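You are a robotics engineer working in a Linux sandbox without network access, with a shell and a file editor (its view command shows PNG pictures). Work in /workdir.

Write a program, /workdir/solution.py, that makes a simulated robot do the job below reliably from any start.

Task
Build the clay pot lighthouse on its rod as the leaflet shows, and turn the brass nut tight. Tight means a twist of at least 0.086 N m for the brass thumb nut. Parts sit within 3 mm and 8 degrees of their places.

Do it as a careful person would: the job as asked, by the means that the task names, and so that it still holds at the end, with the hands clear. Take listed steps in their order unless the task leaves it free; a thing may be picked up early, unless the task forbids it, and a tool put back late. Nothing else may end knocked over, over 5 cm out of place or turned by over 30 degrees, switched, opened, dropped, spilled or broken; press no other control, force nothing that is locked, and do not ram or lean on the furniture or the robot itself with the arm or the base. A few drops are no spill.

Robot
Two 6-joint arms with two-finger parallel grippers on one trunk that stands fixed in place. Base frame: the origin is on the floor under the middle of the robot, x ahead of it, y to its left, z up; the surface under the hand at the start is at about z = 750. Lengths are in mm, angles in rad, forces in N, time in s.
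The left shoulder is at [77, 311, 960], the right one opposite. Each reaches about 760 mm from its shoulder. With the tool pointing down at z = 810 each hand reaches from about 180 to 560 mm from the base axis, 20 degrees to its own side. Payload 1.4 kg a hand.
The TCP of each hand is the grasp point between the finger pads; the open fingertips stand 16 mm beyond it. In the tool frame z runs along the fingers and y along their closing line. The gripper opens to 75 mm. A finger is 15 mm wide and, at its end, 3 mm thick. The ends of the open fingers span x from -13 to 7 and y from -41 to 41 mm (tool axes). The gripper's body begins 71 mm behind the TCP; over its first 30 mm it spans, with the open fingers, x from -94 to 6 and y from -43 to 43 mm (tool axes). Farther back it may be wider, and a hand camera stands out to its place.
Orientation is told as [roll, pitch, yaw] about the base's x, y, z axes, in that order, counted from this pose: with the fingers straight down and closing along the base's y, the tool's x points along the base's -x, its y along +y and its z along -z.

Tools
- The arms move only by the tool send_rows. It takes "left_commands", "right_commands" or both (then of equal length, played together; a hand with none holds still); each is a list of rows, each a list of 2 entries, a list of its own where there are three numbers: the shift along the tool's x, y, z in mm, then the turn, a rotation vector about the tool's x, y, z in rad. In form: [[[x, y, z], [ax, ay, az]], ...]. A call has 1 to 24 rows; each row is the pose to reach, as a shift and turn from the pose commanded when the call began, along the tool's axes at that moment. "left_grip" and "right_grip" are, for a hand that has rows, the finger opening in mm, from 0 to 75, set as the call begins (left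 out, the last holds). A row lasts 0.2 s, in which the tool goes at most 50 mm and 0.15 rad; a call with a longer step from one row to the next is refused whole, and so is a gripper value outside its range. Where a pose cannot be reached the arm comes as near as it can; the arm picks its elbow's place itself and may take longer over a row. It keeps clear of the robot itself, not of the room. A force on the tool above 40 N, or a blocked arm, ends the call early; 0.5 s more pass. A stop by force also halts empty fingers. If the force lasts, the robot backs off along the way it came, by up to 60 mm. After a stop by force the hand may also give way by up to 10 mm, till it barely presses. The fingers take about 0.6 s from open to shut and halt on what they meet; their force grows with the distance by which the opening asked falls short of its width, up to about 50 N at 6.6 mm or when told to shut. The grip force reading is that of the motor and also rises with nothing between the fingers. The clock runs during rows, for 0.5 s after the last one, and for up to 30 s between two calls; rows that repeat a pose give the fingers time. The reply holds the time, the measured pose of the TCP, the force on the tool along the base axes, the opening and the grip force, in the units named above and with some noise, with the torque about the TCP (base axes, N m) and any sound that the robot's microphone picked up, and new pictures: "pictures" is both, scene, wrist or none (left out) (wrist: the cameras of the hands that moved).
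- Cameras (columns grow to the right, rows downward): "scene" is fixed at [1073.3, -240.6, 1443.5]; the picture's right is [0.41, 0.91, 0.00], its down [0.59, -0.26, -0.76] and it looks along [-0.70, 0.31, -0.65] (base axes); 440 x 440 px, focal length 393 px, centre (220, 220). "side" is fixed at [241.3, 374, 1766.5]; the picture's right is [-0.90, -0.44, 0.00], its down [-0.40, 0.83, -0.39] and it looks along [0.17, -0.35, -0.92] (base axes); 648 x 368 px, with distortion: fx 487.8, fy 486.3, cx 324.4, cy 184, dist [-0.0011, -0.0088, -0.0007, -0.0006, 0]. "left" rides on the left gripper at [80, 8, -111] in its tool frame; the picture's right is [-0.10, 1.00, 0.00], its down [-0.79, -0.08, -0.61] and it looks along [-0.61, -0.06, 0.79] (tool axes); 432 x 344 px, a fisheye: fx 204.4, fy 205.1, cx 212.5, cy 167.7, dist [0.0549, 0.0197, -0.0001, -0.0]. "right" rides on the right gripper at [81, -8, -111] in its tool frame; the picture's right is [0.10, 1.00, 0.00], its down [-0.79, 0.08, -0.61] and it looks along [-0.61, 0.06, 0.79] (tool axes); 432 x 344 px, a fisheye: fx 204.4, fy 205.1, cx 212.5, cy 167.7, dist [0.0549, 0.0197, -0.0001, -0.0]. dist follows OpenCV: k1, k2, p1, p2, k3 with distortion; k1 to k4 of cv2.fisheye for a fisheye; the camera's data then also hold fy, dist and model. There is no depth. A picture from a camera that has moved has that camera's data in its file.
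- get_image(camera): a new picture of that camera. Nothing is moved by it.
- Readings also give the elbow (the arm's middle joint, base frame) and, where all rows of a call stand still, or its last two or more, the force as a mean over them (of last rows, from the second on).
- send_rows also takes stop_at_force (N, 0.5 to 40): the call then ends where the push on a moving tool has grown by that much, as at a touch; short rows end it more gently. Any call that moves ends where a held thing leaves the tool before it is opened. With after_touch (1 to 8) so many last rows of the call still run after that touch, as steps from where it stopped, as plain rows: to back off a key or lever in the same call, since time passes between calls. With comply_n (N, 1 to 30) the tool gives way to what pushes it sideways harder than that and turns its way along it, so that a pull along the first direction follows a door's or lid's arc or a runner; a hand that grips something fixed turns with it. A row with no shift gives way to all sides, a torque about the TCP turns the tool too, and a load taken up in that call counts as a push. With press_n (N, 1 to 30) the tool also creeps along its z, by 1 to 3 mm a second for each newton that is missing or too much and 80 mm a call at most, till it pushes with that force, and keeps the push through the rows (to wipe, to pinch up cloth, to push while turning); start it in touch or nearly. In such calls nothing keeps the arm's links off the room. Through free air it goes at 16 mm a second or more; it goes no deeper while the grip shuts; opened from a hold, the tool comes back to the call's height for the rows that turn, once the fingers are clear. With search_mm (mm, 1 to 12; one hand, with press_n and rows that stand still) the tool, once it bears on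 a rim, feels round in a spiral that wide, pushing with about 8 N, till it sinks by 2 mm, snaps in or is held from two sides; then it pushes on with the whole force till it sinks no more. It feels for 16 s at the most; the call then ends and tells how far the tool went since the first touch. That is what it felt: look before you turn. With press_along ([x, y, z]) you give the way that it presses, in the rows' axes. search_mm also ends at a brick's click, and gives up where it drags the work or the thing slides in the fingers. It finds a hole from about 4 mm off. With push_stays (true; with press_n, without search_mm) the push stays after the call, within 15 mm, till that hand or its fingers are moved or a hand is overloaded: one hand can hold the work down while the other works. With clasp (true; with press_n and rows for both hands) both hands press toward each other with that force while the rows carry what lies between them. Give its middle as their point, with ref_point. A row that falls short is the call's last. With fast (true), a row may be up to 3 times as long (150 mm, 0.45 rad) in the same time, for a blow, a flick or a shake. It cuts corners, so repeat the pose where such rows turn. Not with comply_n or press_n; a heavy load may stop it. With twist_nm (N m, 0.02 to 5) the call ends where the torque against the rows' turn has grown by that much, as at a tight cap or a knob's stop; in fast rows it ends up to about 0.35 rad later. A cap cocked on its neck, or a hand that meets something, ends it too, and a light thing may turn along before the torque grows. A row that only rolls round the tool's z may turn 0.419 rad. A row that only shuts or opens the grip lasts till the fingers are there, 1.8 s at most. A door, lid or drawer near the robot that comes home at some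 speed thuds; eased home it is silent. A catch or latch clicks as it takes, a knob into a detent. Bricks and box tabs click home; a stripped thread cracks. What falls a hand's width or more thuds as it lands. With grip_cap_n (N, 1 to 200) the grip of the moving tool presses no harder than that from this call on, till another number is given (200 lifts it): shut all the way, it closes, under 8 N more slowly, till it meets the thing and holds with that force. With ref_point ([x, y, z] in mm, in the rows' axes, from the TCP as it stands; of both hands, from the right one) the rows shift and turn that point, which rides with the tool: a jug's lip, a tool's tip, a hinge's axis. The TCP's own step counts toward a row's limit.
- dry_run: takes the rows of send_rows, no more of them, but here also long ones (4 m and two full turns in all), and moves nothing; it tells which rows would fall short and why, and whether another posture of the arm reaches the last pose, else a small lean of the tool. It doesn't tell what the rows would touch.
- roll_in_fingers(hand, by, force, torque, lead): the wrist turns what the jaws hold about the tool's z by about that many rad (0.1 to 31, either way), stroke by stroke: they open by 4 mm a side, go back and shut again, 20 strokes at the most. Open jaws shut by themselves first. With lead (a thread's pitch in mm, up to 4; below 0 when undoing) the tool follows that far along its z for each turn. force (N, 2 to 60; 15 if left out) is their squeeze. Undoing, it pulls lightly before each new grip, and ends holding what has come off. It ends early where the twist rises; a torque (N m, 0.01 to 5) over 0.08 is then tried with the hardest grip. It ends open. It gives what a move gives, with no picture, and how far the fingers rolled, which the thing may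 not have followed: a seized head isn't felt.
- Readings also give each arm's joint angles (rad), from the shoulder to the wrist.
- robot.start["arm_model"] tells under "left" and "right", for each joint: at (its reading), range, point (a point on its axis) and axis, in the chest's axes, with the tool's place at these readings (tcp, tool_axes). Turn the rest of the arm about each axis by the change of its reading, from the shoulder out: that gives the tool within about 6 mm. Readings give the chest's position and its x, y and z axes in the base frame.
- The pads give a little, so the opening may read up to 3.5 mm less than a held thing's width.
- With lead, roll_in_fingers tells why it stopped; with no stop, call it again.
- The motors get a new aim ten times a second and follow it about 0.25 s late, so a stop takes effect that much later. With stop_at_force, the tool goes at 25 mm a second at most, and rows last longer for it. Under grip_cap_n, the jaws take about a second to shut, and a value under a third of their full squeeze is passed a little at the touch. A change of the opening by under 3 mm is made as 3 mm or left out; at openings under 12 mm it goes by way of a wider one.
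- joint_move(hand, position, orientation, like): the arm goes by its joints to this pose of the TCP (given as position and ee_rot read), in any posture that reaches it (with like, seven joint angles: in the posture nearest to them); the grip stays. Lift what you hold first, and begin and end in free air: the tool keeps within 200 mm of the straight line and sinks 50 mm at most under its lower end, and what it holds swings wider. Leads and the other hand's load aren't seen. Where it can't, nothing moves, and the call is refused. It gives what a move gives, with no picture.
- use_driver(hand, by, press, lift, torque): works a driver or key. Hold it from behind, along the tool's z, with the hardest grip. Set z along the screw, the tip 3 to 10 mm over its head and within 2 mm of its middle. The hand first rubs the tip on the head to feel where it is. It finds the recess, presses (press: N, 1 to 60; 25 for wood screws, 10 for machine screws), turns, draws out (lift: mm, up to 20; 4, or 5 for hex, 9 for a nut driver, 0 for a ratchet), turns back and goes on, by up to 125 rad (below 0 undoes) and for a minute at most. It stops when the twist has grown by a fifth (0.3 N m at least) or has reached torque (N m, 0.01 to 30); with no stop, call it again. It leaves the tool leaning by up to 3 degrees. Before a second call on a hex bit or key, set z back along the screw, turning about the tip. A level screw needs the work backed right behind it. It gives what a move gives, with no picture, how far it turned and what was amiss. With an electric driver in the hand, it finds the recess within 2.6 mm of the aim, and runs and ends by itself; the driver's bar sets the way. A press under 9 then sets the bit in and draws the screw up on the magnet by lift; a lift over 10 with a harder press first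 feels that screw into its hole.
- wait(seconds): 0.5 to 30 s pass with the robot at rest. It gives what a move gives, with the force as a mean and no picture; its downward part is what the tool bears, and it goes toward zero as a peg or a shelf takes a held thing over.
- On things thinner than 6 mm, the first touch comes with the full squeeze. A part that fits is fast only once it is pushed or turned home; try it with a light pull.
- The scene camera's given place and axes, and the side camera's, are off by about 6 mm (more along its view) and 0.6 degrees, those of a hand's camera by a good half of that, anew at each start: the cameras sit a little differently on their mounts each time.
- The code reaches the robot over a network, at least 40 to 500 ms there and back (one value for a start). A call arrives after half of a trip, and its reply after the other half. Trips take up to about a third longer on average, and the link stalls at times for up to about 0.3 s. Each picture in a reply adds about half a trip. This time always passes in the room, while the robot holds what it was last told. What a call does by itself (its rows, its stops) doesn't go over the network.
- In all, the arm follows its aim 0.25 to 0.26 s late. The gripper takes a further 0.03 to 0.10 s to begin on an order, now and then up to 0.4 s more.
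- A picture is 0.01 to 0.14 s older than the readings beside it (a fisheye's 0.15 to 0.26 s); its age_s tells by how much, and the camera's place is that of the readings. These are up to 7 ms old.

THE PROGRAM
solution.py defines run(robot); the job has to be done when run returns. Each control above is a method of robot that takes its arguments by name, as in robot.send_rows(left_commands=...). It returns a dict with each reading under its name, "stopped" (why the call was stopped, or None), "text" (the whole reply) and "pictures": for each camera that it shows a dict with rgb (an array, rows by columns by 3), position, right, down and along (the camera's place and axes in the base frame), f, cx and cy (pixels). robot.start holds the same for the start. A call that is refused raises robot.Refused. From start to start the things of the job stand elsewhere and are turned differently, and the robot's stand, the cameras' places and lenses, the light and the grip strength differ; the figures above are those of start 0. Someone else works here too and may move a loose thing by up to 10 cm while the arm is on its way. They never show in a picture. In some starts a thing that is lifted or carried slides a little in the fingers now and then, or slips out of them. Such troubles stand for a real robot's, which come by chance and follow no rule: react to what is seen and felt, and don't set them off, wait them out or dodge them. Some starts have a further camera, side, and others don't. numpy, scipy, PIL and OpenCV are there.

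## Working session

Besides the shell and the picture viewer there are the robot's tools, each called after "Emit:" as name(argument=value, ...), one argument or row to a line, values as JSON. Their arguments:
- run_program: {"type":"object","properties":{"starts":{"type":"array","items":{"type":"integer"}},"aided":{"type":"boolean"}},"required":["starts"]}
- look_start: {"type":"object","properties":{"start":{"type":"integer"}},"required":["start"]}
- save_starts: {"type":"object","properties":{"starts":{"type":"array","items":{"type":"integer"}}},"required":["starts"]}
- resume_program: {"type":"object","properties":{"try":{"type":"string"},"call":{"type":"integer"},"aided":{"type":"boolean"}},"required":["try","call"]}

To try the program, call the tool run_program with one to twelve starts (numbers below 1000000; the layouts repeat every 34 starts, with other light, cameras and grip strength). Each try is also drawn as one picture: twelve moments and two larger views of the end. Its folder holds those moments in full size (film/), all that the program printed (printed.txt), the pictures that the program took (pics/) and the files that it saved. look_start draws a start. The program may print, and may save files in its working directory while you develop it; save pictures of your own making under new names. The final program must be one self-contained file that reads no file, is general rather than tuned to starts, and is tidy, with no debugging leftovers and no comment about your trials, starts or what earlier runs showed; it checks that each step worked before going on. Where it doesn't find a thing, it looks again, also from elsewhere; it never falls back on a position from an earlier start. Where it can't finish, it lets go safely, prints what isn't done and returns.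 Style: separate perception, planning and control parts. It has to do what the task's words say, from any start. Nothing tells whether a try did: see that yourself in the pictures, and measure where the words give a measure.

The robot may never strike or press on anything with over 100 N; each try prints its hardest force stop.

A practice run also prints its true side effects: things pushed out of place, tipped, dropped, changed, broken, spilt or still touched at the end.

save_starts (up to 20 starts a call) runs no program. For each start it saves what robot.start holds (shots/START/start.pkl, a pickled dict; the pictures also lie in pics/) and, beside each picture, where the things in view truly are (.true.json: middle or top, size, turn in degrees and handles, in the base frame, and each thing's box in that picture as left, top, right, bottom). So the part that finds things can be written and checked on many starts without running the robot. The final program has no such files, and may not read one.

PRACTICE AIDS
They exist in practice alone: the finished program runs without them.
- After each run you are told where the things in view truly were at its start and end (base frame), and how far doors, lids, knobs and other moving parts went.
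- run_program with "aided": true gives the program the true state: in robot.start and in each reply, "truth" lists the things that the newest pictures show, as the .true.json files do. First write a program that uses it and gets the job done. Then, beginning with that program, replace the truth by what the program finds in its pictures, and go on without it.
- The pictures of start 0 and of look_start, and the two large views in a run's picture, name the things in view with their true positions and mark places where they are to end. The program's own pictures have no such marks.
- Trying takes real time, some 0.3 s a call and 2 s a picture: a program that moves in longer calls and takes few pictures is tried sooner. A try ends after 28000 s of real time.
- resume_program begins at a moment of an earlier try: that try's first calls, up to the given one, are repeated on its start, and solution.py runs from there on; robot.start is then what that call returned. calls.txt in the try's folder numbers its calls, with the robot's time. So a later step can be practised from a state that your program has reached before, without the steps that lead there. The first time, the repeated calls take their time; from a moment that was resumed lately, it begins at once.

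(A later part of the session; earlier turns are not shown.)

```bash
cd /workdir; cat src/5_perceive.py
```

```text
BASE = "base"
DEBUG = []
LOG = lambda *a: None
LEAST_MERIT = 0.45
STILL = np.zeros((1, 6))
SHAPES = {BASE: DISC, **{part.name: part.shape for part in PARTS}}
REVERSIBLE = {part.name for part in PARTS if part.reversible}
COLOURS = {BASE: ("blue",), **{part.name: part.colours for part in PARTS}}


class Perception:
    """Finds the things in pictures and keeps the world up to date."""

    def __init__(self, start):
        self.world = World(start)
        self.board_tones = {}
        self.misses = dict.fromkeys(SHAPES, 0)      # pictures in a row that should have shown a body
        self.tumbled = set()

    def view(self, camera, picture):
        return View(camera, picture, self.world, self.board_tones)

    def blockers(self, but=None):
        world = self.world
        return [(shape, world.pose(name)) for name, shape in world.shape.items()
                if name != but and isinstance(shape, Solid)]

    def find_board(self, views):
        """Lay the board's outline over the green that the pictures show at its height."""
        cell = 8.0
        grid = np.stack(np.meshgrid(np.arange(0, 1000, cell), np.arange(-800, 800, cell), [BOARD_TOP]), -1)[:, :, 0]
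        green = np.any([view.sample(view.on_board.astype(np.float32), view.project(grid)) > 0.5 for view in views], 0)
        points, best = grid[green], (0, None)
        for heading in np.arange(-90, 90, 1.5) * DEG:
            local = place(turn(Z, -heading), points)[:, :2]
            edges = np.arange(-1300, 1300, cell)
            counts = np.histogram2d(*local.T, (edges, edges))[0]
            covered = cv2.boxFilter(counts, -1, tuple(int(2 * half / cell) | 1 for half in BOARD_HALF[::-1]),
                                    normalize=False, borderType=cv2.BORDER_CONSTANT)
            if covered.max() > best[0]:
                centre = edges[0] + cell * (np.argwhere(covered > 0.995 * covered.max()).mean(0) + 0.5)
                best = covered.max(), turn(Z, heading) @ shift(*centre, BOARD_TOP)
        if best[0] * cell ** 2 < np.prod(BOARD_HALF):
            return False
        self.world.put("board", best[1], spread((25, 25, 0), (0, 0, 3)), shape=BOARD)
        return True

    def _fit(self, view, name, windows, first_guess=np.zeros(6), least_fit=0.3, outline=None):
        """Fit a body's edges to the picture, and take the result in if enough of them are there."""
        world, shape, blockers = self.world, self.world.shape[name], self.blockers(name)

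        def measure(pose, eye, window):
            edges = outline or view.outline(shape, pose, blockers, eye)
            if len(edges[0]) < 8:
                return np.zeros((6, 6)), np.zeros(6), 0.0
            return view.measure(shape, edges, pose, eye, window)

        fit, state, cov = world.update(name, view.camera, first_guess, measure, windows)
        if fit >= least_fit:
            world.state, world.cov = state, cov
            view.pose = world.pose(view.camera)
        return fit

    def fit_fingers(self, hand, pictures):
        """Learn where a hand's camera sits from its open fingers, which stay sharp in the mean picture."""
        view = self.view(hand, {**pictures[-1], "rgb": np.mean([picture["rgb"] for picture in pictures], 0)})
        return self._fit(view, hand + " fingers", (12, 9, 7, 5, 3, 2, 2), least_fit=0.6,
                         outline=OPEN_FINGERS.outline(None, 3.0))

    def revisit(self, view):
        """Put the world back to the readings at which the picture was taken."""
        if view.hand:
            self.world.set_reading(view.hand, view.readings[view.hand])
        view.pose = self.world.pose(view.camera)

    def fit_board(self, view):
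        world = self.world
        pose = world.pose("board")
        outline = view.outline(BOARD, pose)
        if len(outline[0]) < 20:
            return 0.0
        change = view.edge_lines(outline, pose)[1]
        doubt = np.sqrt(np.einsum("nij,jk,nik->n", change, world.doubt("board", view.camera), change).max())
        windows = [w for w in (48, 32, 22, 15, 10, 7, 5, 3) if w < 2.5 * doubt] + [3, 2, 2]
        return self._fit(view, "board", windows, least_fit=0.4)

    def fit_body(self, view, name):
        """Look for a body near where it is expected; None if the picture cannot show it."""
        world, shape = self.world, self.world.shape[name]
        pose, doubt = world.pose(name), world.doubt(name, view.camera)
        pixel, change = view.linearise(place(pose, shape.middle), pose)
        if not np.all(np.abs(pixel[0] - np.array(view.free.shape[::-1]) / 2) < view.free.shape[::-1]):
            return None
        scatter = change[0] @ doubt @ change[0].T
        deviations, axes = np.linalg.eigh(scatter + 0.1 * np.eye(2))
        counts = np.clip(np.ceil(3.5 * np.sqrt(deviations)), 1, 24).astype(int)
        steps = np.array(list(itertools.product(*(np.linspace(-3.5, 3.5, 2 * n + 1) for n in counts))))
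        nudges = (steps * np.sqrt(deviations)) @ axes.T @ np.linalg.solve(scatter + 0.1 * np.eye(2), change[0] @ doubt)
        (edges, own, around), share, count = view.rate(shape, COLOURS[name], pose, nudges, self.blockers(name))
        large = count >= 30      # then the edges alone can tell, whatever shade does to the colours
        if share < 0.2 and not large:
            return None
        best = np.argmax(edges + 0.5 * (own - around) - 0.01 * np.sum(steps ** 2, 1))
        swing = np.sqrt(np.trace(doubt[3:, 3:])) * shape.extent / view.pixel_size(shape, pose)
        windows = [w for w in (8, 6, 4) if w < 2 * swing] + [3, 2, 2]
        least = 0.4 if own[best] > 0.3 else 0.58
        found = (large or own[best] > 0.3) and self._fit(view, name, windows, nudges[best], least) >= least
        if DEBUG: DEBUG.append((name, view.camera, share, edges[best], own[best], around[best], found))
        return found if found or share > 0.7 else None

    def track(self, view, first=()):
        """Take in all that a picture shows; gives the names of the bodies seen."""
        world, seen = self.world, set()
        self.fit_board(view)
        bodies = [name for name in COLOURS if name in world.shape and (world.parent[name] != BASE or name in first)]
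        for name in sorted(bodies, key=lambda name: name not in first):
            found = self.fit_body(view, name)
            if found is not None:
                self.misses[name] = 0 if found else self.misses[name] + 1
            if found:
                seen.add(name)
        return seen

    def ground(self, point):
        """The height of the top under a point, and the way out over the board's nearest edge."""
        board = self.world.pose("board")
        local = place(inverse(board), point)[0, :2]
        beyond = np.abs(local) - BOARD_HALF
        side = beyond.argmax()
        return TABLE_TOP if beyond[side] > 0 else BOARD_TOP, abs(beyond[side]), np.sign(local[side]) * board[:3, side]

    def spots(self, name, shape, views, count):
        """Places on and round the board where the views agree on a patch of the body's colour."""
        cell, reach, board = 3.0, BOARD_HALF + 130, self.world.pose("board")
        flat = np.meshgrid(np.arange(-reach[0], reach[0], cell), np.arange(-reach[1], reach[1], cell))
        grid = place(board, np.dstack(flat + (np.full(flat[0].shape, 0.5 * shape.height - 2),)))
        votes, weights = np.zeros(grid.shape[:2]), np.zeros(grid.shape[:2])
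        for view in views:
            eye = view.pose[:3, 3]
            pixels, distance = view.project(grid), length(grid - eye)
            weight = (view.sample(view.free, pixels, cv2.INTER_NEAREST) > distance) * view.picture["f"] / distance
            vote = view.sample(view.likeness(COLOURS[name][:1]), pixels)
            # A colour that is common beside the board tells little there.
            behind = eye + (grid - eye) * (eye[2] - BOARD_TOP) / (eye[2] - grid[0, 0, 2])
            beside = np.any(np.abs(place(inverse(board), behind)[..., :2]) > BOARD_HALF - 2, -1)
            if np.any(beside & (weight > 0)):
                vote[beside] *= (1 - vote[beside & (weight > 0)].mean()) ** 2
            votes, weights = votes + weight * vote, weights + weight
        votes /= weights + 0.15
        inner, outer = (cv2.GaussianBlur(votes, (0, 0), k * shape.radius / cell) for k in (0.4, 1.3))
        patch, spots = inner - 0.9 * outer, []
        for other in self.world.shape.keys() & COLOURS.keys() - {name}:
            if self.world.parent[other] is None:
                body = DISC if other == BASE else self.world.shape[other]
                patch[body.distance(place(inverse(self.world.pose(other)), grid)) < 3] = 0
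        for _ in range(count):
            best = np.unravel_index(patch.argmax(), patch.shape)
            if patch[best] < 0.06:
                break
            spots.append(grid[best])
            patch[length(grid - grid[best]) < shape.radius + 12] = 0
        return spots

    def attitudes(self, name, shape, spot):
        """Poses in which a body could rest at a spot, each with its freedom and how unusual it is."""
        top, to_edge, outward = self.ground(spot)
        at_edge = to_edge < 1.3 * shape.extent and name != BASE
        reversible = name in REVERSIBLE
        leans = [lean for lean in shape.resting_leans() if name != BASE and 0 < lean < (2 if reversible else 4)]
        options = [(0.0, 0.0, top, 0.0)]
        rare = 0.04 if at_edge or top < BOARD_TOP or name in self.tumbled else 0.15
        for lean in leans:
            headings = np.arange(0, 180 if reversible else 360, 22.5) if lean < 3.1 else [0]
            options += [(lean, heading * DEG, top, rare + 0.12 * (lean > 2.1)) for heading in headings]
        if at_edge:
            heading = np.arctan2(outward[1], outward[0])
            options += [(lean * DEG, heading, TABLE_TOP, 0.03) for lean in (13, 22, 33, 45, 65)]
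        for lean, heading, top, unusual in options:
            axis = turn(Z, heading)[:3, :3] @ (np.sin(lean), 0, np.cos(lean))
            pose = pose_along(axis, (*spot[:2], top + shape.depth(lean))) @ shift(*-shape.middle)
            lying = 0.1 < lean < 3.1
            if at_edge and lean > 0:
                freedom = spread(4, (9, 9, 9))
            else:
                freedom = spread((5, 5, 3 if lying else 0.4), (1, 1, 12) if lying else 0.2)
            yield pose, freedom, unusual

    def _merit(self, name, shape, pose, views, blockers, nudges=None):
        """How well a pose, or each nudge of it, explains the views, of which some may be blocked."""
        merits, weights = [], []
        for view in views:
            (edges, own, around), share, count = view.rate(shape, COLOURS[name], pose, STILL if nudges is None else nudges, blockers)
            if nudges is None and share > 0:
                edges = (edges + view.measure(shape, view.outline(shape, pose, blockers), pose, view.pose, 2)[2]) / 2
            merits.append(edges * np.minimum(own / 0.6 + np.clip(count / 100 - 0.3, 0, 0.8), 1) + 0.5 * (own - around))
            weights.append(share / view.pixel_size(shape, pose) * (0.4 + max(merits[-1].max(), 0)))
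        return np.dot(weights, merits) / (sum(weights) + 0.02)

    def _settle_pose(self, shape, guess, freedom, views, blockers):
        """Fit one pose to the edges of several views whose cameras are known."""
        pose, prior = guess, np.diag(1 / np.square(freedom + 1e-6))
        for window in (4, 3, 2, 2):
            information, pull = prior.copy(), -prior @ difference(pose, guess)
            for view in views:
                outline = view.outline(shape, pose, blockers)
                if len(outline[0]) >= 8:
                    more, harder, _ = view.measure(shape, outline, pose, view.pose, window, play=0.6)
                    information, pull = information + more, pull + harder
            pose = nudged(pose, np.linalg.solve(information, pull))
        return pose

    def examine(self, name, spot, views):
        """The merit, pose and freedom of the best way in which the body can be at a spot."""
        shape, blockers = SHAPES[name], self.blockers(name)
        upright = shift(*spot[:2], BOARD_TOP)
        worth = [view.skin(shape, upright, blockers)[1] / view.pixel_size(shape, upright) for view in views]
        views = [views[k] for k in np.argsort(worth)[::-1][:6] if worth[k] > 0]
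        if not views:
            return 0.0, upright, RESTING_SPREAD
        steps = np.arange(-1, 1.001, 1 / round(2 + 0.3 * shape.radius)) * (5 + 0.7 * shape.radius)
        nudges = np.array([(x, y, 0, 0, 0, 0) for x in steps for y in steps])
        tried = []
        for pose, freedom, unusual in self.attitudes(name, shape, spot):
            merits = self._merit(name, shape, pose, views, blockers, nudges)
            tried.append((merits.max() - unusual, nudged(pose, nudges[merits.argmax()]), freedom, unusual))
            if not 0.15 < tried[0][0] < 1.1:
                break
        results = []
        for _, guess, freedom, unusual in sorted(tried[1:], key=lambda entry: -entry[0])[:3] + tried[:1]:
            pose = self._settle_pose(shape, guess, freedom, views, blockers)
            results.append((self._merit(name, shape, pose, views, blockers)[0] - unusual, pose, freedom))
        return max(results, key=lambda entry: entry[0])

    def search(self, names, views):
        """Find bodies anywhere on or near the board; gives the names of those found."""
        world, offers, found = self.world, [], set()
        for name in names:
            world.forget(name)
        for name in names:
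            for spot in self.spots(name, SHAPES[name], views, 6):
                offers.append((name, *self.examine(name, spot, views)))
                if offers[-1][1] > 1.0:
                    break
        if DEBUG: DEBUG.append(offers)
        for name, merit, pose, freedom in sorted(offers, key=lambda offer: -offer[1]):
            middle = place(pose, SHAPES[name].middle)
            taken = any(world.shape[other].distance(place(inverse(world.pose(other)), middle)) < 4 for other in found)
            if name not in found and not taken and merit > LEAST_MERIT:
                self._accept(name, pose, freedom)
                found.add(name)
        return found

    def _accept(self, name, pose, freedom):
        self.world.put(name, pose, np.minimum(freedom, spread(2.5, 6)), shape=STAND if name == BASE else SHAPES[name])
        self.misses[name] = 0

    def confirm(self, name, near_view, other_views):
        """Check from near by that a part is there, and how it stands or lies."""
        world, shape = self.world, SHAPES[name]
        pose = world.pose(name)
        middle = place(pose, shape.middle)[0]
        merit, best, freedom = self.examine(name, middle, [near_view] + other_views)
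        near_merit = self._merit(name, shape, best, [near_view], self.blockers(name))[0]
        LOG(f"confirm {name} merit {merit:.2f} near {near_merit:.2f} axis {best[:3, 2].round(2)} was {pose[:3, 2].round(2)} off {(place(best, shape.middle)[0] - middle).round(1)}")
        if near_merit < LEAST_MERIT:
            return False
        same_way = best[:3, 2] @ pose[:3, 2]
        if (abs(same_way) if name in REVERSIBLE else same_way) < np.cos(7 * DEG) or self.misses[name] or length(place(best, shape.middle)[0] - middle) > 5:
            self._accept(name, best, freedom)
            self.fit_body(near_view, name)
        return True

    def calibrate(self, views):
        """Take in the board and the bodies of earlier pictures."""
        now = dict(self.world.reading)
        self.world.cov *= 2      # the same pictures may have been taken in before
        for view in views:
            self.revisit(view)
            self.track(view)
        for hand in HANDS:
            self.world.set_reading(hand, now[hand])
```

```bash
cd /workdir; cat src/6_plan.py
```

```text
# =============================================================================
# Planning
# =============================================================================

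HOVER = 55.0           # the hand looks at a part from this far before it takes it
LIFT = 45.0
TRAVEL_MARGIN = 24.0
ARMS_APART = 45.0      # the robot stops an arm that comes nearer to the other
FLIP = turn(X, np.pi)


class Space:
    """All that one arm has to keep clear of, with its fingers at one opening."""

    def __init__(self, world, hand, opening, ignore=(), other_joints=None, floor=None, fingers=True, daring=0.0):
        self.world, self.hand, self.floor = world, hand, floor
        balls = np.vstack(on_fingers(FINGER_BALLS, opening)) if fingers else np.zeros((0, 4))
        self.tips = np.flatnonzero(balls[:, 2] >= 0)
        board = world.pose("board")
        self.to_board = inverse(board)
        self.things = [(box, inverse(shift(*daring * board[:3, 0]) @ board @ pose)) for box, pose in SURROUNDINGS]
        self.things += [(PLATFORM, np.eye(4))] + [(ARM_FOOT, inverse(SHOULDER[side])) for side in HANDS]
        for name in world.shape.keys() & SHAPES.keys() - set(ignore):
            shape, pose = SHAPES[name], world.pose(name)
            if world.parent[name] == hand:
                balls = np.vstack([balls, np.r_[place(inverse(world.pose(hand)) @ pose, shape.middle)[0], shape.extent]])
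            else:
                self.things += [(shape, inverse(pose))] + [(ROD, inverse(pose))] * (name == BASE)
        self.balls, self.other = balls, None
        if other_joints is not None:
            frames = world.links(OTHER[hand], np.reshape(other_joints, (-1, 6)))
            centres, radii = arm_balls(frames)
            paw = place(frames[-1], np.array([(-8, 0, -5), (-20, 30, -38), (-20, -30, -38)], float))
            self.other = (np.concatenate([centres, paw], 1).reshape(-1, 3),
                          np.tile(np.r_[radii, 42, 32, 32], len(paw)) + ARMS_APART)

    def clearance(self, joints):
        """The least distance to anything; the fingertips may come 9 mm nearer to the ground."""
        frames = self.world.links(self.hand, joints)
        centres, radii = arm_balls(frames)
        points = np.concatenate([place(frames[-1], self.balls[:, :3]), centres[..., 4:, :]], -2)
        radii = np.r_[self.balls[:, 3], radii[4:]]
        gaps = np.minimum(points[..., 2] - (self.floor or TABLE_TOP), BOARD_SLAB.distance(place(self.to_board, points)))
        gaps[..., self.tips] += 9
        for shape, to_thing in self.things:
            gaps = np.minimum(gaps, shape.distance(place(to_thing, points)))
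        if self.other is not None:
            centres, others = self.other
            squares = np.sum(points ** 2, -1)[..., None] + np.sum(centres ** 2, 1) - 2 * points @ centres.T
            gaps = np.minimum(gaps, np.min(np.sqrt(np.abs(squares)) - others, -1))
        return np.min(gaps - radii, -1)

    def cost(self, tools, wanted=14.0, least=3.0):
        """For sequences of tool poses (last axis but two): inf if unfit, else a cost for tight spots."""
        joints = self.world.solve(self.hand, tools)
        room = joint_room(joints).min(-1)
        cost = np.where(room > 0.04, np.square(np.maximum(0.3 - room, 0) / 0.12), np.inf)
        fit = np.isfinite(cost)
        if fit.any():
            gap = self.clearance(joints[fit]).min(-1)
            cost[fit] += np.where(gap > least, np.square(np.maximum(wanted - gap, 0) / 4), np.inf)
        return cost

    def route(self, start, goal):
        """Joint waypoints from start to goal: the shortest clear way over a set of spare poses."""
        ends = self.world.links(self.hand, np.array([start, goal]))[-1]
        at_ends = self.clearance(np.array([start, goal])) - 1

        def is_clear(joints):
            tips = self.world.links(self.hand, joints)[-1][..., None, :3, 3]
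            needed = np.minimum(np.min(at_ends + 0.2 * length(tips - ends[:, :3, 3]), -1), TRAVEL_MARGIN)
            return self.clearance(joints) >= needed

        spare = [shift(z=up) @ end @ shift(z=-back) for end in ends for up in (0, 50, 120, 200) for back in (0, 50, 110)]
        spare += [shift(x, y * SIDE[self.hand], z) @ attitude(heading * SIDE[self.hand] * DEG, 42 * DEG)
                  for x, y, z, heading in itertools.product((340, 430, 510), (-40, 90, 220, 350, 480), (900, 1000, 1080), (-40, 10))]
        spare = self.world.solve(self.hand, np.array(spare))
        spare = spare[joint_room(spare) > 0.06]
        nodes = np.vstack([start, goal, spare[is_clear(spare)]])
        spans = length((nodes[:, None] - nodes) * (450, 400, 330, 200, 170, 110))
        graph, checked = spans + 40, set()
        for _ in range(400):
            before = dijkstra(graph, indices=0, return_predecessors=True)[1]
            if before[1] < 0:
                break
            way = [1]
            while way[0] != 0:
                way.insert(0, before[way[0]])
            for a, b in set(zip(way, way[1:])) - checked:
                if not is_clear(np.linspace(nodes[a], nodes[b], int(spans[a, b] / 12) + 3)).all():
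                    graph[a, b] = graph[b, a] = 0
                    break
                checked.add((a, b))
            else:
                return nodes[way]
        return None


@dataclass
class Grasp:
    hand: str
    hold: np.ndarray       # the tool's pose in the part's frame
    flipped: bool          # a part with like ends is taken as standing on its other end
    tight: bool            # there is little room, so the fingers open less
    cost: float
    set_down: np.ndarray = None    # where the part has to go first if this hand cannot build it in


def turned_over(part):
    return shift(z=part.shape.height) @ FLIP


def open_width(part, tight=False):
    return min(part.width + (16 if tight else 28), FULL_OPENING)


def hover_over(tool):
    """The pose from which the hand comes down on a grasp."""
    pose = tool.copy()
    pose[..., :3, 3] += HOVER * unit((0, 0, 1.6) - tool[..., :3, 2])
    return pose


def backed_off(tool, distance=60.0):
    """The pose to which the open hand draws back from the rod."""
    pose = tool.copy()
    pose[..., :3, 3] += (0, 0, 14) - distance * unit(tool[..., :3, 2] * (1, 1, 0))
    return pose


def rod_heights(part):
    """Heights of the part's foot over the board: clear over the rod, just before it enters, and home."""
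    return ROD_TOP + 20 + part.shape.extent - part.shape.height / 2, ROD_TOP + 5 - part.bore, part.seat


class Planner:
    """Chooses grasps, ways and places to look from."""

    HEADINGS = np.arange(-180, 180, 7.5) * DEG

    def __init__(self, world):
        self.world = world

    def on_rod(self, height, spin, hold):
        """The tool's pose when the part that it holds is on the rod's axis."""
        return shift(*self.world.pose(BASE)[:2, 3], BOARD_TOP + height) @ turn(Z, spin) @ hold

    def mount_poses(self, part, spin, hold, short=0.0):
        """The tool's poses over the rod, on its way down to so far short of the seat, and drawn back."""
        top, entry, seat = rod_heights(part)
        end = max(min(seat + short, entry - 17), seat)
        poses = [self.on_rod(height, spin, hold) for height in (top, entry, (entry + end) / 2, end)]
        return np.stack(poses + [backed_off(poses[-1])], -3)

    def mount_spin(self, hand, part, hold):
        """The best turn about the rod for a held part, how far short of its seat it is let go, and the cost."""
        space = Space(self.world, hand, part.width, ignore=[part.name], fingers=False)
        for short in (0, 8, 16, 26):
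            poses = self.mount_poses(part, self.HEADINGS, hold, short)
            cost = space.cost(poses, wanted=8, least=1.5) + short / 4
            if np.isfinite(cost.min()):
                break
        # The other hand's camera judges best what this one's cannot if the two look across each other.
        ahead = unit(poses[:, 0, :2, 2])
        from_other = unit(self.world.pose(BASE)[:2, 3] - SHOULDER[OTHER[hand]][:2, 3])
        cost += 3 * np.square(np.maximum(ahead @ from_other, 0))
        if part is NUT:
            for ahead in (3, 6, 9):
                cost += 3 * np.isinf(np.roll(cost, ahead))
        return self.HEADINGS[cost.argmin()], short, cost.min()

    def _holds(self, part):
        """The ways to hold a part, without their spin about its axis, each with its cost."""
        for lean, back in itertools.product(np.r_[4:28:8, 28:68:4, 72:116:8], (0, 4, 8, 11)):
            cosine, sine = np.cos(lean * DEG), np.sin(lean * DEG)
            height = part.grip + max(16 - back, 0) * max(cosine, 0) + 6.5 * sine
            cost = min(((lean - part.lean) / 9) ** 2, 4 + abs(lean - part.lean) / 15) + (back / 6) ** 2
            yield shift(z=height) @ attitude(0, lean * DEG) @ shift(z=-back), cost

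    def grasps(self, part, pose, tight=False):
        """For each hand and way to hold the part, the best grasp of it at this pose; cheapest first."""
        holds, own_cost = map(np.array, zip(*self._holds(part)))
        spun, found = turn(Z, self.HEADINGS) @ holds[:, None], []
        for hand, flipped in itertools.product(HANDS, (False, True)[:1 + part.reversible]):
            tools = (pose @ turned_over(part) if flipped else pose) @ spun
            from_above = (tools[..., 2, 2] < -0.3) & (np.abs(tools[..., 2, 1]) < 0.5)
            if not from_above.any():
                continue
            chosen, cost = tools[from_above], np.full(from_above.shape, np.inf)
            stages = np.stack([chosen, hover_over(chosen), shift(z=LIFT) @ chosen], 1)
            space = Space(self.world, hand, open_width(part, tight), ignore=[part.name], daring=20 * tight)
            wrist = np.nan_to_num(self.world.solve(hand, chosen)[:, 4:])
            cost[from_above] = (space.cost(stages, least=5 if tight else 8) + 8 * tight
                                + np.square(chosen[:, 2, 1] / 0.25) + 0.5 * np.sum(wrist ** 2, 1))
            found += [Grasp(hand, spun[k, row.argmin()], flipped, tight, row.min() + own_cost[k])
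                      for k, row in enumerate(cost) if np.isfinite(row.min())]
        if not tight and min((grasp.cost for grasp in found), default=np.inf) > 8:
            found += self.grasps(part, pose, tight=True)
        return sorted(found, key=lambda grasp: grasp.cost)

    def direct(self, part, pose):
        """The best grasp with which the part can go straight onto the rod."""
        best = None
        for grasp in self.grasps(part, pose):
            if best and grasp.cost > best.cost:
                break
            grasp.cost += self.mount_spin(grasp.hand, part, grasp.hold)[2]
            if grasp.cost < (best.cost if best else np.inf):
                best = grasp
        return best

    def free_spots(self, part):
        """Clear places on the board, those that are handy for both arms first."""
        world = self.world
        local = [(x, y, 0) for x in np.arange(-120, 121, 30) for y in np.arange(-300, 301, 30)]
        spots = place(world.pose("board"), np.array(local, float))
        gaps = np.full(len(spots), 110.0)
        for name in world.shape.keys() & SHAPES.keys() - {part.name}:
            if world.parent[name] is None:
                gaps = np.minimum(gaps, SHAPES[name].distance(place(inverse(world.pose(name)), spots)))
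        reach = np.max([length(spots[:, :2] - SHOULDER[hand][:2, 3]) for hand in HANDS], 0)
        order = np.argsort(np.maximum(reach, 480) + 3 * np.maximum(370 - spots[:, 0], 0) - 1.5 * gaps)
        return [spots[k] for k in order if gaps[k] > part.shape.extent + 30]

    def set_downs(self, hand, part, hold, spot):
        """Poses in which a held part can be left at a spot, upright ones first."""
        space = Space(self.world, hand, open_width(part), ignore=[part.name])
        for lean in [lean for lean in part.shape.resting_leans() if lean < 2.1]:
            for heading in (np.arange(-180, 180, 30) * DEG if lean > 0 else [0]):
                poses = (shift(*spot[:2], BOARD_TOP + part.shape.depth(lean)) @ turn(Z, heading) @ turn(Y, lean)
                         @ turn(Z, self.HEADINGS) @ shift(*-part.shape.middle))
                tools = poses @ hold
                cost = space.cost(np.stack([tools, hover_over(tools), shift(z=LIFT) @ tools], 1), least=7)
                cost += np.square(tools[:, 2, 1] / 0.25)
                if np.isfinite(cost.min()):
                    yield poses[cost.argmin()], cost.min()

    def fetch(self, part):
        """A grasp that builds the part in, or else one that moves it to where that can be done."""
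        pose = self.world.pose(part.name)
        best = self.direct(part, pose)
        if best and best.cost < 14:
            return best
        grasps = self.grasps(part, pose)
        firsts = [grasp for hand in HANDS for grasp in [grasp for grasp in grasps if grasp.hand == hand][:2]]
        for spot, first in itertools.product(self.free_spots(part)[:24:3], firsts):
            for put, cost in sorted(self.set_downs(first.hand, part, first.hold, spot), key=lambda entry: entry[1])[:4]:
                second = self.direct(part, put)
                if second and first.cost + cost + second.cost + 6 < (best.cost if best else np.inf):
                    best = replace(first, cost=first.cost + cost + second.cost + 6, set_down=put)
                    if cost + second.cost < 8:
                        return best
        return best

    def viewpoints(self, hand, target, aside, distances, heights):
        """Tool poses whose camera sees the target about so far aside of the way that the fingers point."""
        heading, distance, height = np.array(list(itertools.product(self.HEADINGS[::2], distances, heights))).T
        sight = np.arctan2(distance, height)
        lean = np.clip(sight - aside, 16 * DEG, 56 * DEG)
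        tools = attitude(heading, lean)
        eyes = target + np.c_[-distance * np.cos(heading), -distance * np.sin(heading), height]
        tools[:, :3, 3] = eyes - tools[:, :3, :3] @ self.world.anchor[hand + " camera"][:3, 3]
        return tools, np.hypot(distance, height) + 400 * np.abs(sight - aside - lean)

    def look_at(self, hand, target, floor, roll=0.0):
        """Poses from which to look down at a place, the nearest first."""
        tools, distance = self.viewpoints(hand, target, 14 * DEG, np.arange(60, 620, 40), np.arange(140, 440, 35))
        tools = tools @ turn(Z, roll)
        space = Space(self.world, hand, FULL_OPENING, floor=floor)
        cost = space.cost(tools[:, None], wanted=40, least=30) + distance / 25
        return tools[np.argsort(cost)[:np.isfinite(cost).sum()]]

    def observe_from(self, hand, busy):
        """Poses from which to watch the rod's tip while the other hand works at the busy poses."""
        world, tip = self.world, place(self.world.pose(BASE), np.array([0, 0, ROD_TOP]))[0]
        tools, distance = self.viewpoints(hand, tip, 32 * DEG, np.arange(230, 560, 40), (40, 90, 140))
        space = Space(world, hand, FULL_OPENING, other_joints=world.solve(OTHER[hand], busy))
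        across = np.abs(unit(tools[:, :2, 2]) @ unit(busy[0, :2, 1]))
        cost = space.cost(tools[:, None], wanted=32, least=16) + distance / np.maximum(across, 0.2) ** 2 / 60
        return tools[np.argsort(cost)[:np.isfinite(cost).sum()]]

    def rest_poses(self, hand, busy=None):
        """Poses on the arm's own side, out of the other hand's way."""
        tools = np.array([shift(x, y * SIDE[hand], 1060) @ attitude(heading * SIDE[hand] * DEG, 30 * DEG)
                          for x, y, heading in ((360, 380, -10), (330, 470, 10), (250, 560, 40))])
        others = None if busy is None else self.world.solve(OTHER[hand], busy)
        cost = Space(self.world, hand, FULL_OPENING, other_joints=others).cost(tools[:, None], wanted=40)
        return tools[np.argsort(cost, kind="stable")[:np.isfinite(cost).sum()]]

    def nut_sweep(self, hand, hold):
        """The widest span of turns about the rod, from its left end to its right, that the hand can make."""
        space = Space(self.world, hand, open_width(NUT), ignore=[NUT.name], fingers=False)
        tools = np.stack([self.on_rod(height, self.HEADINGS, hold) for height in (NUT.seat - 4, ROD_TOP + 16)], 1)
        joints = self.world.solve(hand, tools)
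        fit = (space.cost(tools, least=12) < 3) & np.all(np.abs(np.nan_to_num(joints[..., 4])) < 1.15, 1)
        runs = [list(group) for good, group in itertools.groupby(range(len(fit)), lambda k: fit[k]) if good]
        if not runs:
            return 0.0, 0.0
        widest = self.HEADINGS[max(runs, key=len)]
        middle, half = widest.mean(), min(np.ptp(widest) / 2, 65 * DEG)
        return middle + half, middle - half
```

```bash
cd /workdir; cat src/7_arms.py
```

```text
# =============================================================================
# Control
# =============================================================================

class Trouble(Exception):
    """A step did not work out."""


class Arms:
    """Moves the arms by rows and passes their readings on to the world."""

    def __init__(self, robot, world):
        self.robot, self.world, self.reply = robot, world, robot.start
        self.aim = dict(world.reading)

    def _note(self, reply):
        self.reply = reply
        for hand in HANDS:
            self.world.set_reading(hand, read_pose(reply, hand))
            self.world.opening[hand] = reply[hand + "_gripper_width"]

    def send(self, hand, aims, opening=None, squeeze=None):
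        """Play poses, given as the motors read them, one to a row."""
        options = {key: value for key, value in ((hand + "_grip", opening), ("grip_cap_n", squeeze)) if value is not None}
        for first in range(0, len(aims), 24):
            chunk = aims[first:first + 24]
            rows = [to_vector(inverse(self.aim[hand]) @ aim).reshape(2, 3).tolist() for aim in chunk]
            try:
                self._note(self.robot.send_rows(**{hand + "_commands": rows}, **options))
            except self.robot.Refused as refusal:
                raise Trouble(f"a move was refused: {refusal}") from refusal
            self.aim[hand], options = chunk[-1], {}
            if self.reply["stopped"]:
                self.aim = dict(self.world.reading)
                raise Trouble(f"the {hand} arm stopped: {self.reply['stopped']}")
            if "out of reach" in self.reply["text"]:
                LOG("short", [l for l in self.reply["text"].split("\n") if "reach" in l])
                self.aim[hand] = self.world.reading[hand]
                if length(difference(chunk[-1], self.aim[hand])[:3]) > 12:
                    raise Trouble(f"the {hand} arm fell short")

    def grip(self, hand, opening, squeeze=None):
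        self.send(hand, [self.aim[hand]], opening, squeeze)

    def glide(self, hand, waypoints, pace=38.0, opening=None, squeeze=None, wait=False):
        """Follow joint waypoints at so many mm a row, leading each joint by its friction."""
        start = self.world.joints(hand)
        corners = np.vstack([start, waypoints])
        if np.isnan(corners).any():
            raise Trouble(f"a pose is out of the {hand} arm's reach")
        way = np.vstack([np.linspace(a, b, 24, endpoint=False) for a, b in zip(corners, corners[1:])] + [corners[-1]])
        tools = link_frames(SHOULDER[hand], way)[-1]
        turns = Rotation.from_matrix(tools[1:, :3, :3] @ np.swapaxes(tools[:-1, :3, :3], 1, 2)).magnitude()
        clock = np.cumsum(np.r_[0, np.maximum(length(np.diff(tools[:, :3, 3], axis=0)) / pace, turns / 0.122) + 1e-9])
        strides = np.minimum(0.4 * np.arange(np.ceil(clock[-1] + 0.8), 0, -1), 1)
        times = np.cumsum(strides) / strides.sum() * clock[-1]
        joints = np.stack([np.interp(times, clock, column) for column in way.T], 1)
        lead = np.nan_to_num(joints_for(SHOULDER[hand], self.aim[hand]) - start)
        aims = [self.aim[hand]] * wait
        for before, now in zip(np.vstack([start, joints]), joints):
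            lead = np.clip(lead + now - before, -FRICTION_LAG, FRICTION_LAG)
            aims += self._steps(aims[-1] if aims else self.aim[hand], link_frames(SHOULDER[hand], now + lead)[-1])
        self.send(hand, aims, opening, squeeze)

    @staticmethod
    def _steps(last, aim):
        """As many rows as it takes to get from one aim to the next."""
        step = difference(aim, last)
        count = int(max(length(step[:3]) / 49, length(step[3:]) / 0.148)) + 1
        return [nudged(last, step * (k + 1) / count) for k in range(count)]

    def joints_at(self, hand, tools):
        """The joints for true tool poses near the present one, where its wobble still holds."""
        world = self.world
        here, wobble = world.pose(hand), world.state[world.slots[hand + " wobble"]]
        return world.solve(hand, np.array([
            nudged(tool, -wobble * np.exp(-travel(difference(tool, here)) / WOBBLE_RANGE)) for tool in tools]))

    def line(self, hand, *tools, **options):
        """Move straight from pose to pose."""
        poses = [self.world.pose(hand)]
        for tool in tools:
            last, step = poses[-1], difference(tool, poses[-1])
            count = int(travel(step) / 20) + 1
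            poses += [nudged(last, step * (k + 1) / count) for k in range(count)]
        self.glide(hand, self.joints_at(hand, poses[1:]), **options)

    def settle(self, hand, error, across, along):
        """Shift the aim till the error, a function that gives mm, is small across and along the vertical."""
        for _ in range(6):
            miss = error()
            if length(miss[:2]) <= across and abs(miss[2]) <= along:
                break
            self.send(hand, [shift(*0.7 * np.clip(miss, -8, 8)) @ self.aim[hand]])

    def pressing(self, hand, tool, force):
        """The aim at which the soft joints hold the tool at its pose while it presses straight down."""
        joints = self.joints_at(hand, [tool])[0]
        if np.isnan(joints).any():
            raise Trouble(f"a pose is out of the {hand} arm's reach")
        torques = -force * jacobian(link_frames(SHOULDER[hand], joints))[2] / 1000
        return link_frames(SHOULDER[hand], joints + torques / STIFFNESS)[-1]

    def press_through(self, hand, tools, forces):
        aims = [self.aim[hand]]
        for tool, force in zip(tools, forces):
            aims += self._steps(aims[-1], self.pressing(hand, tool, force))
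        self.send(hand, aims[1:])
```

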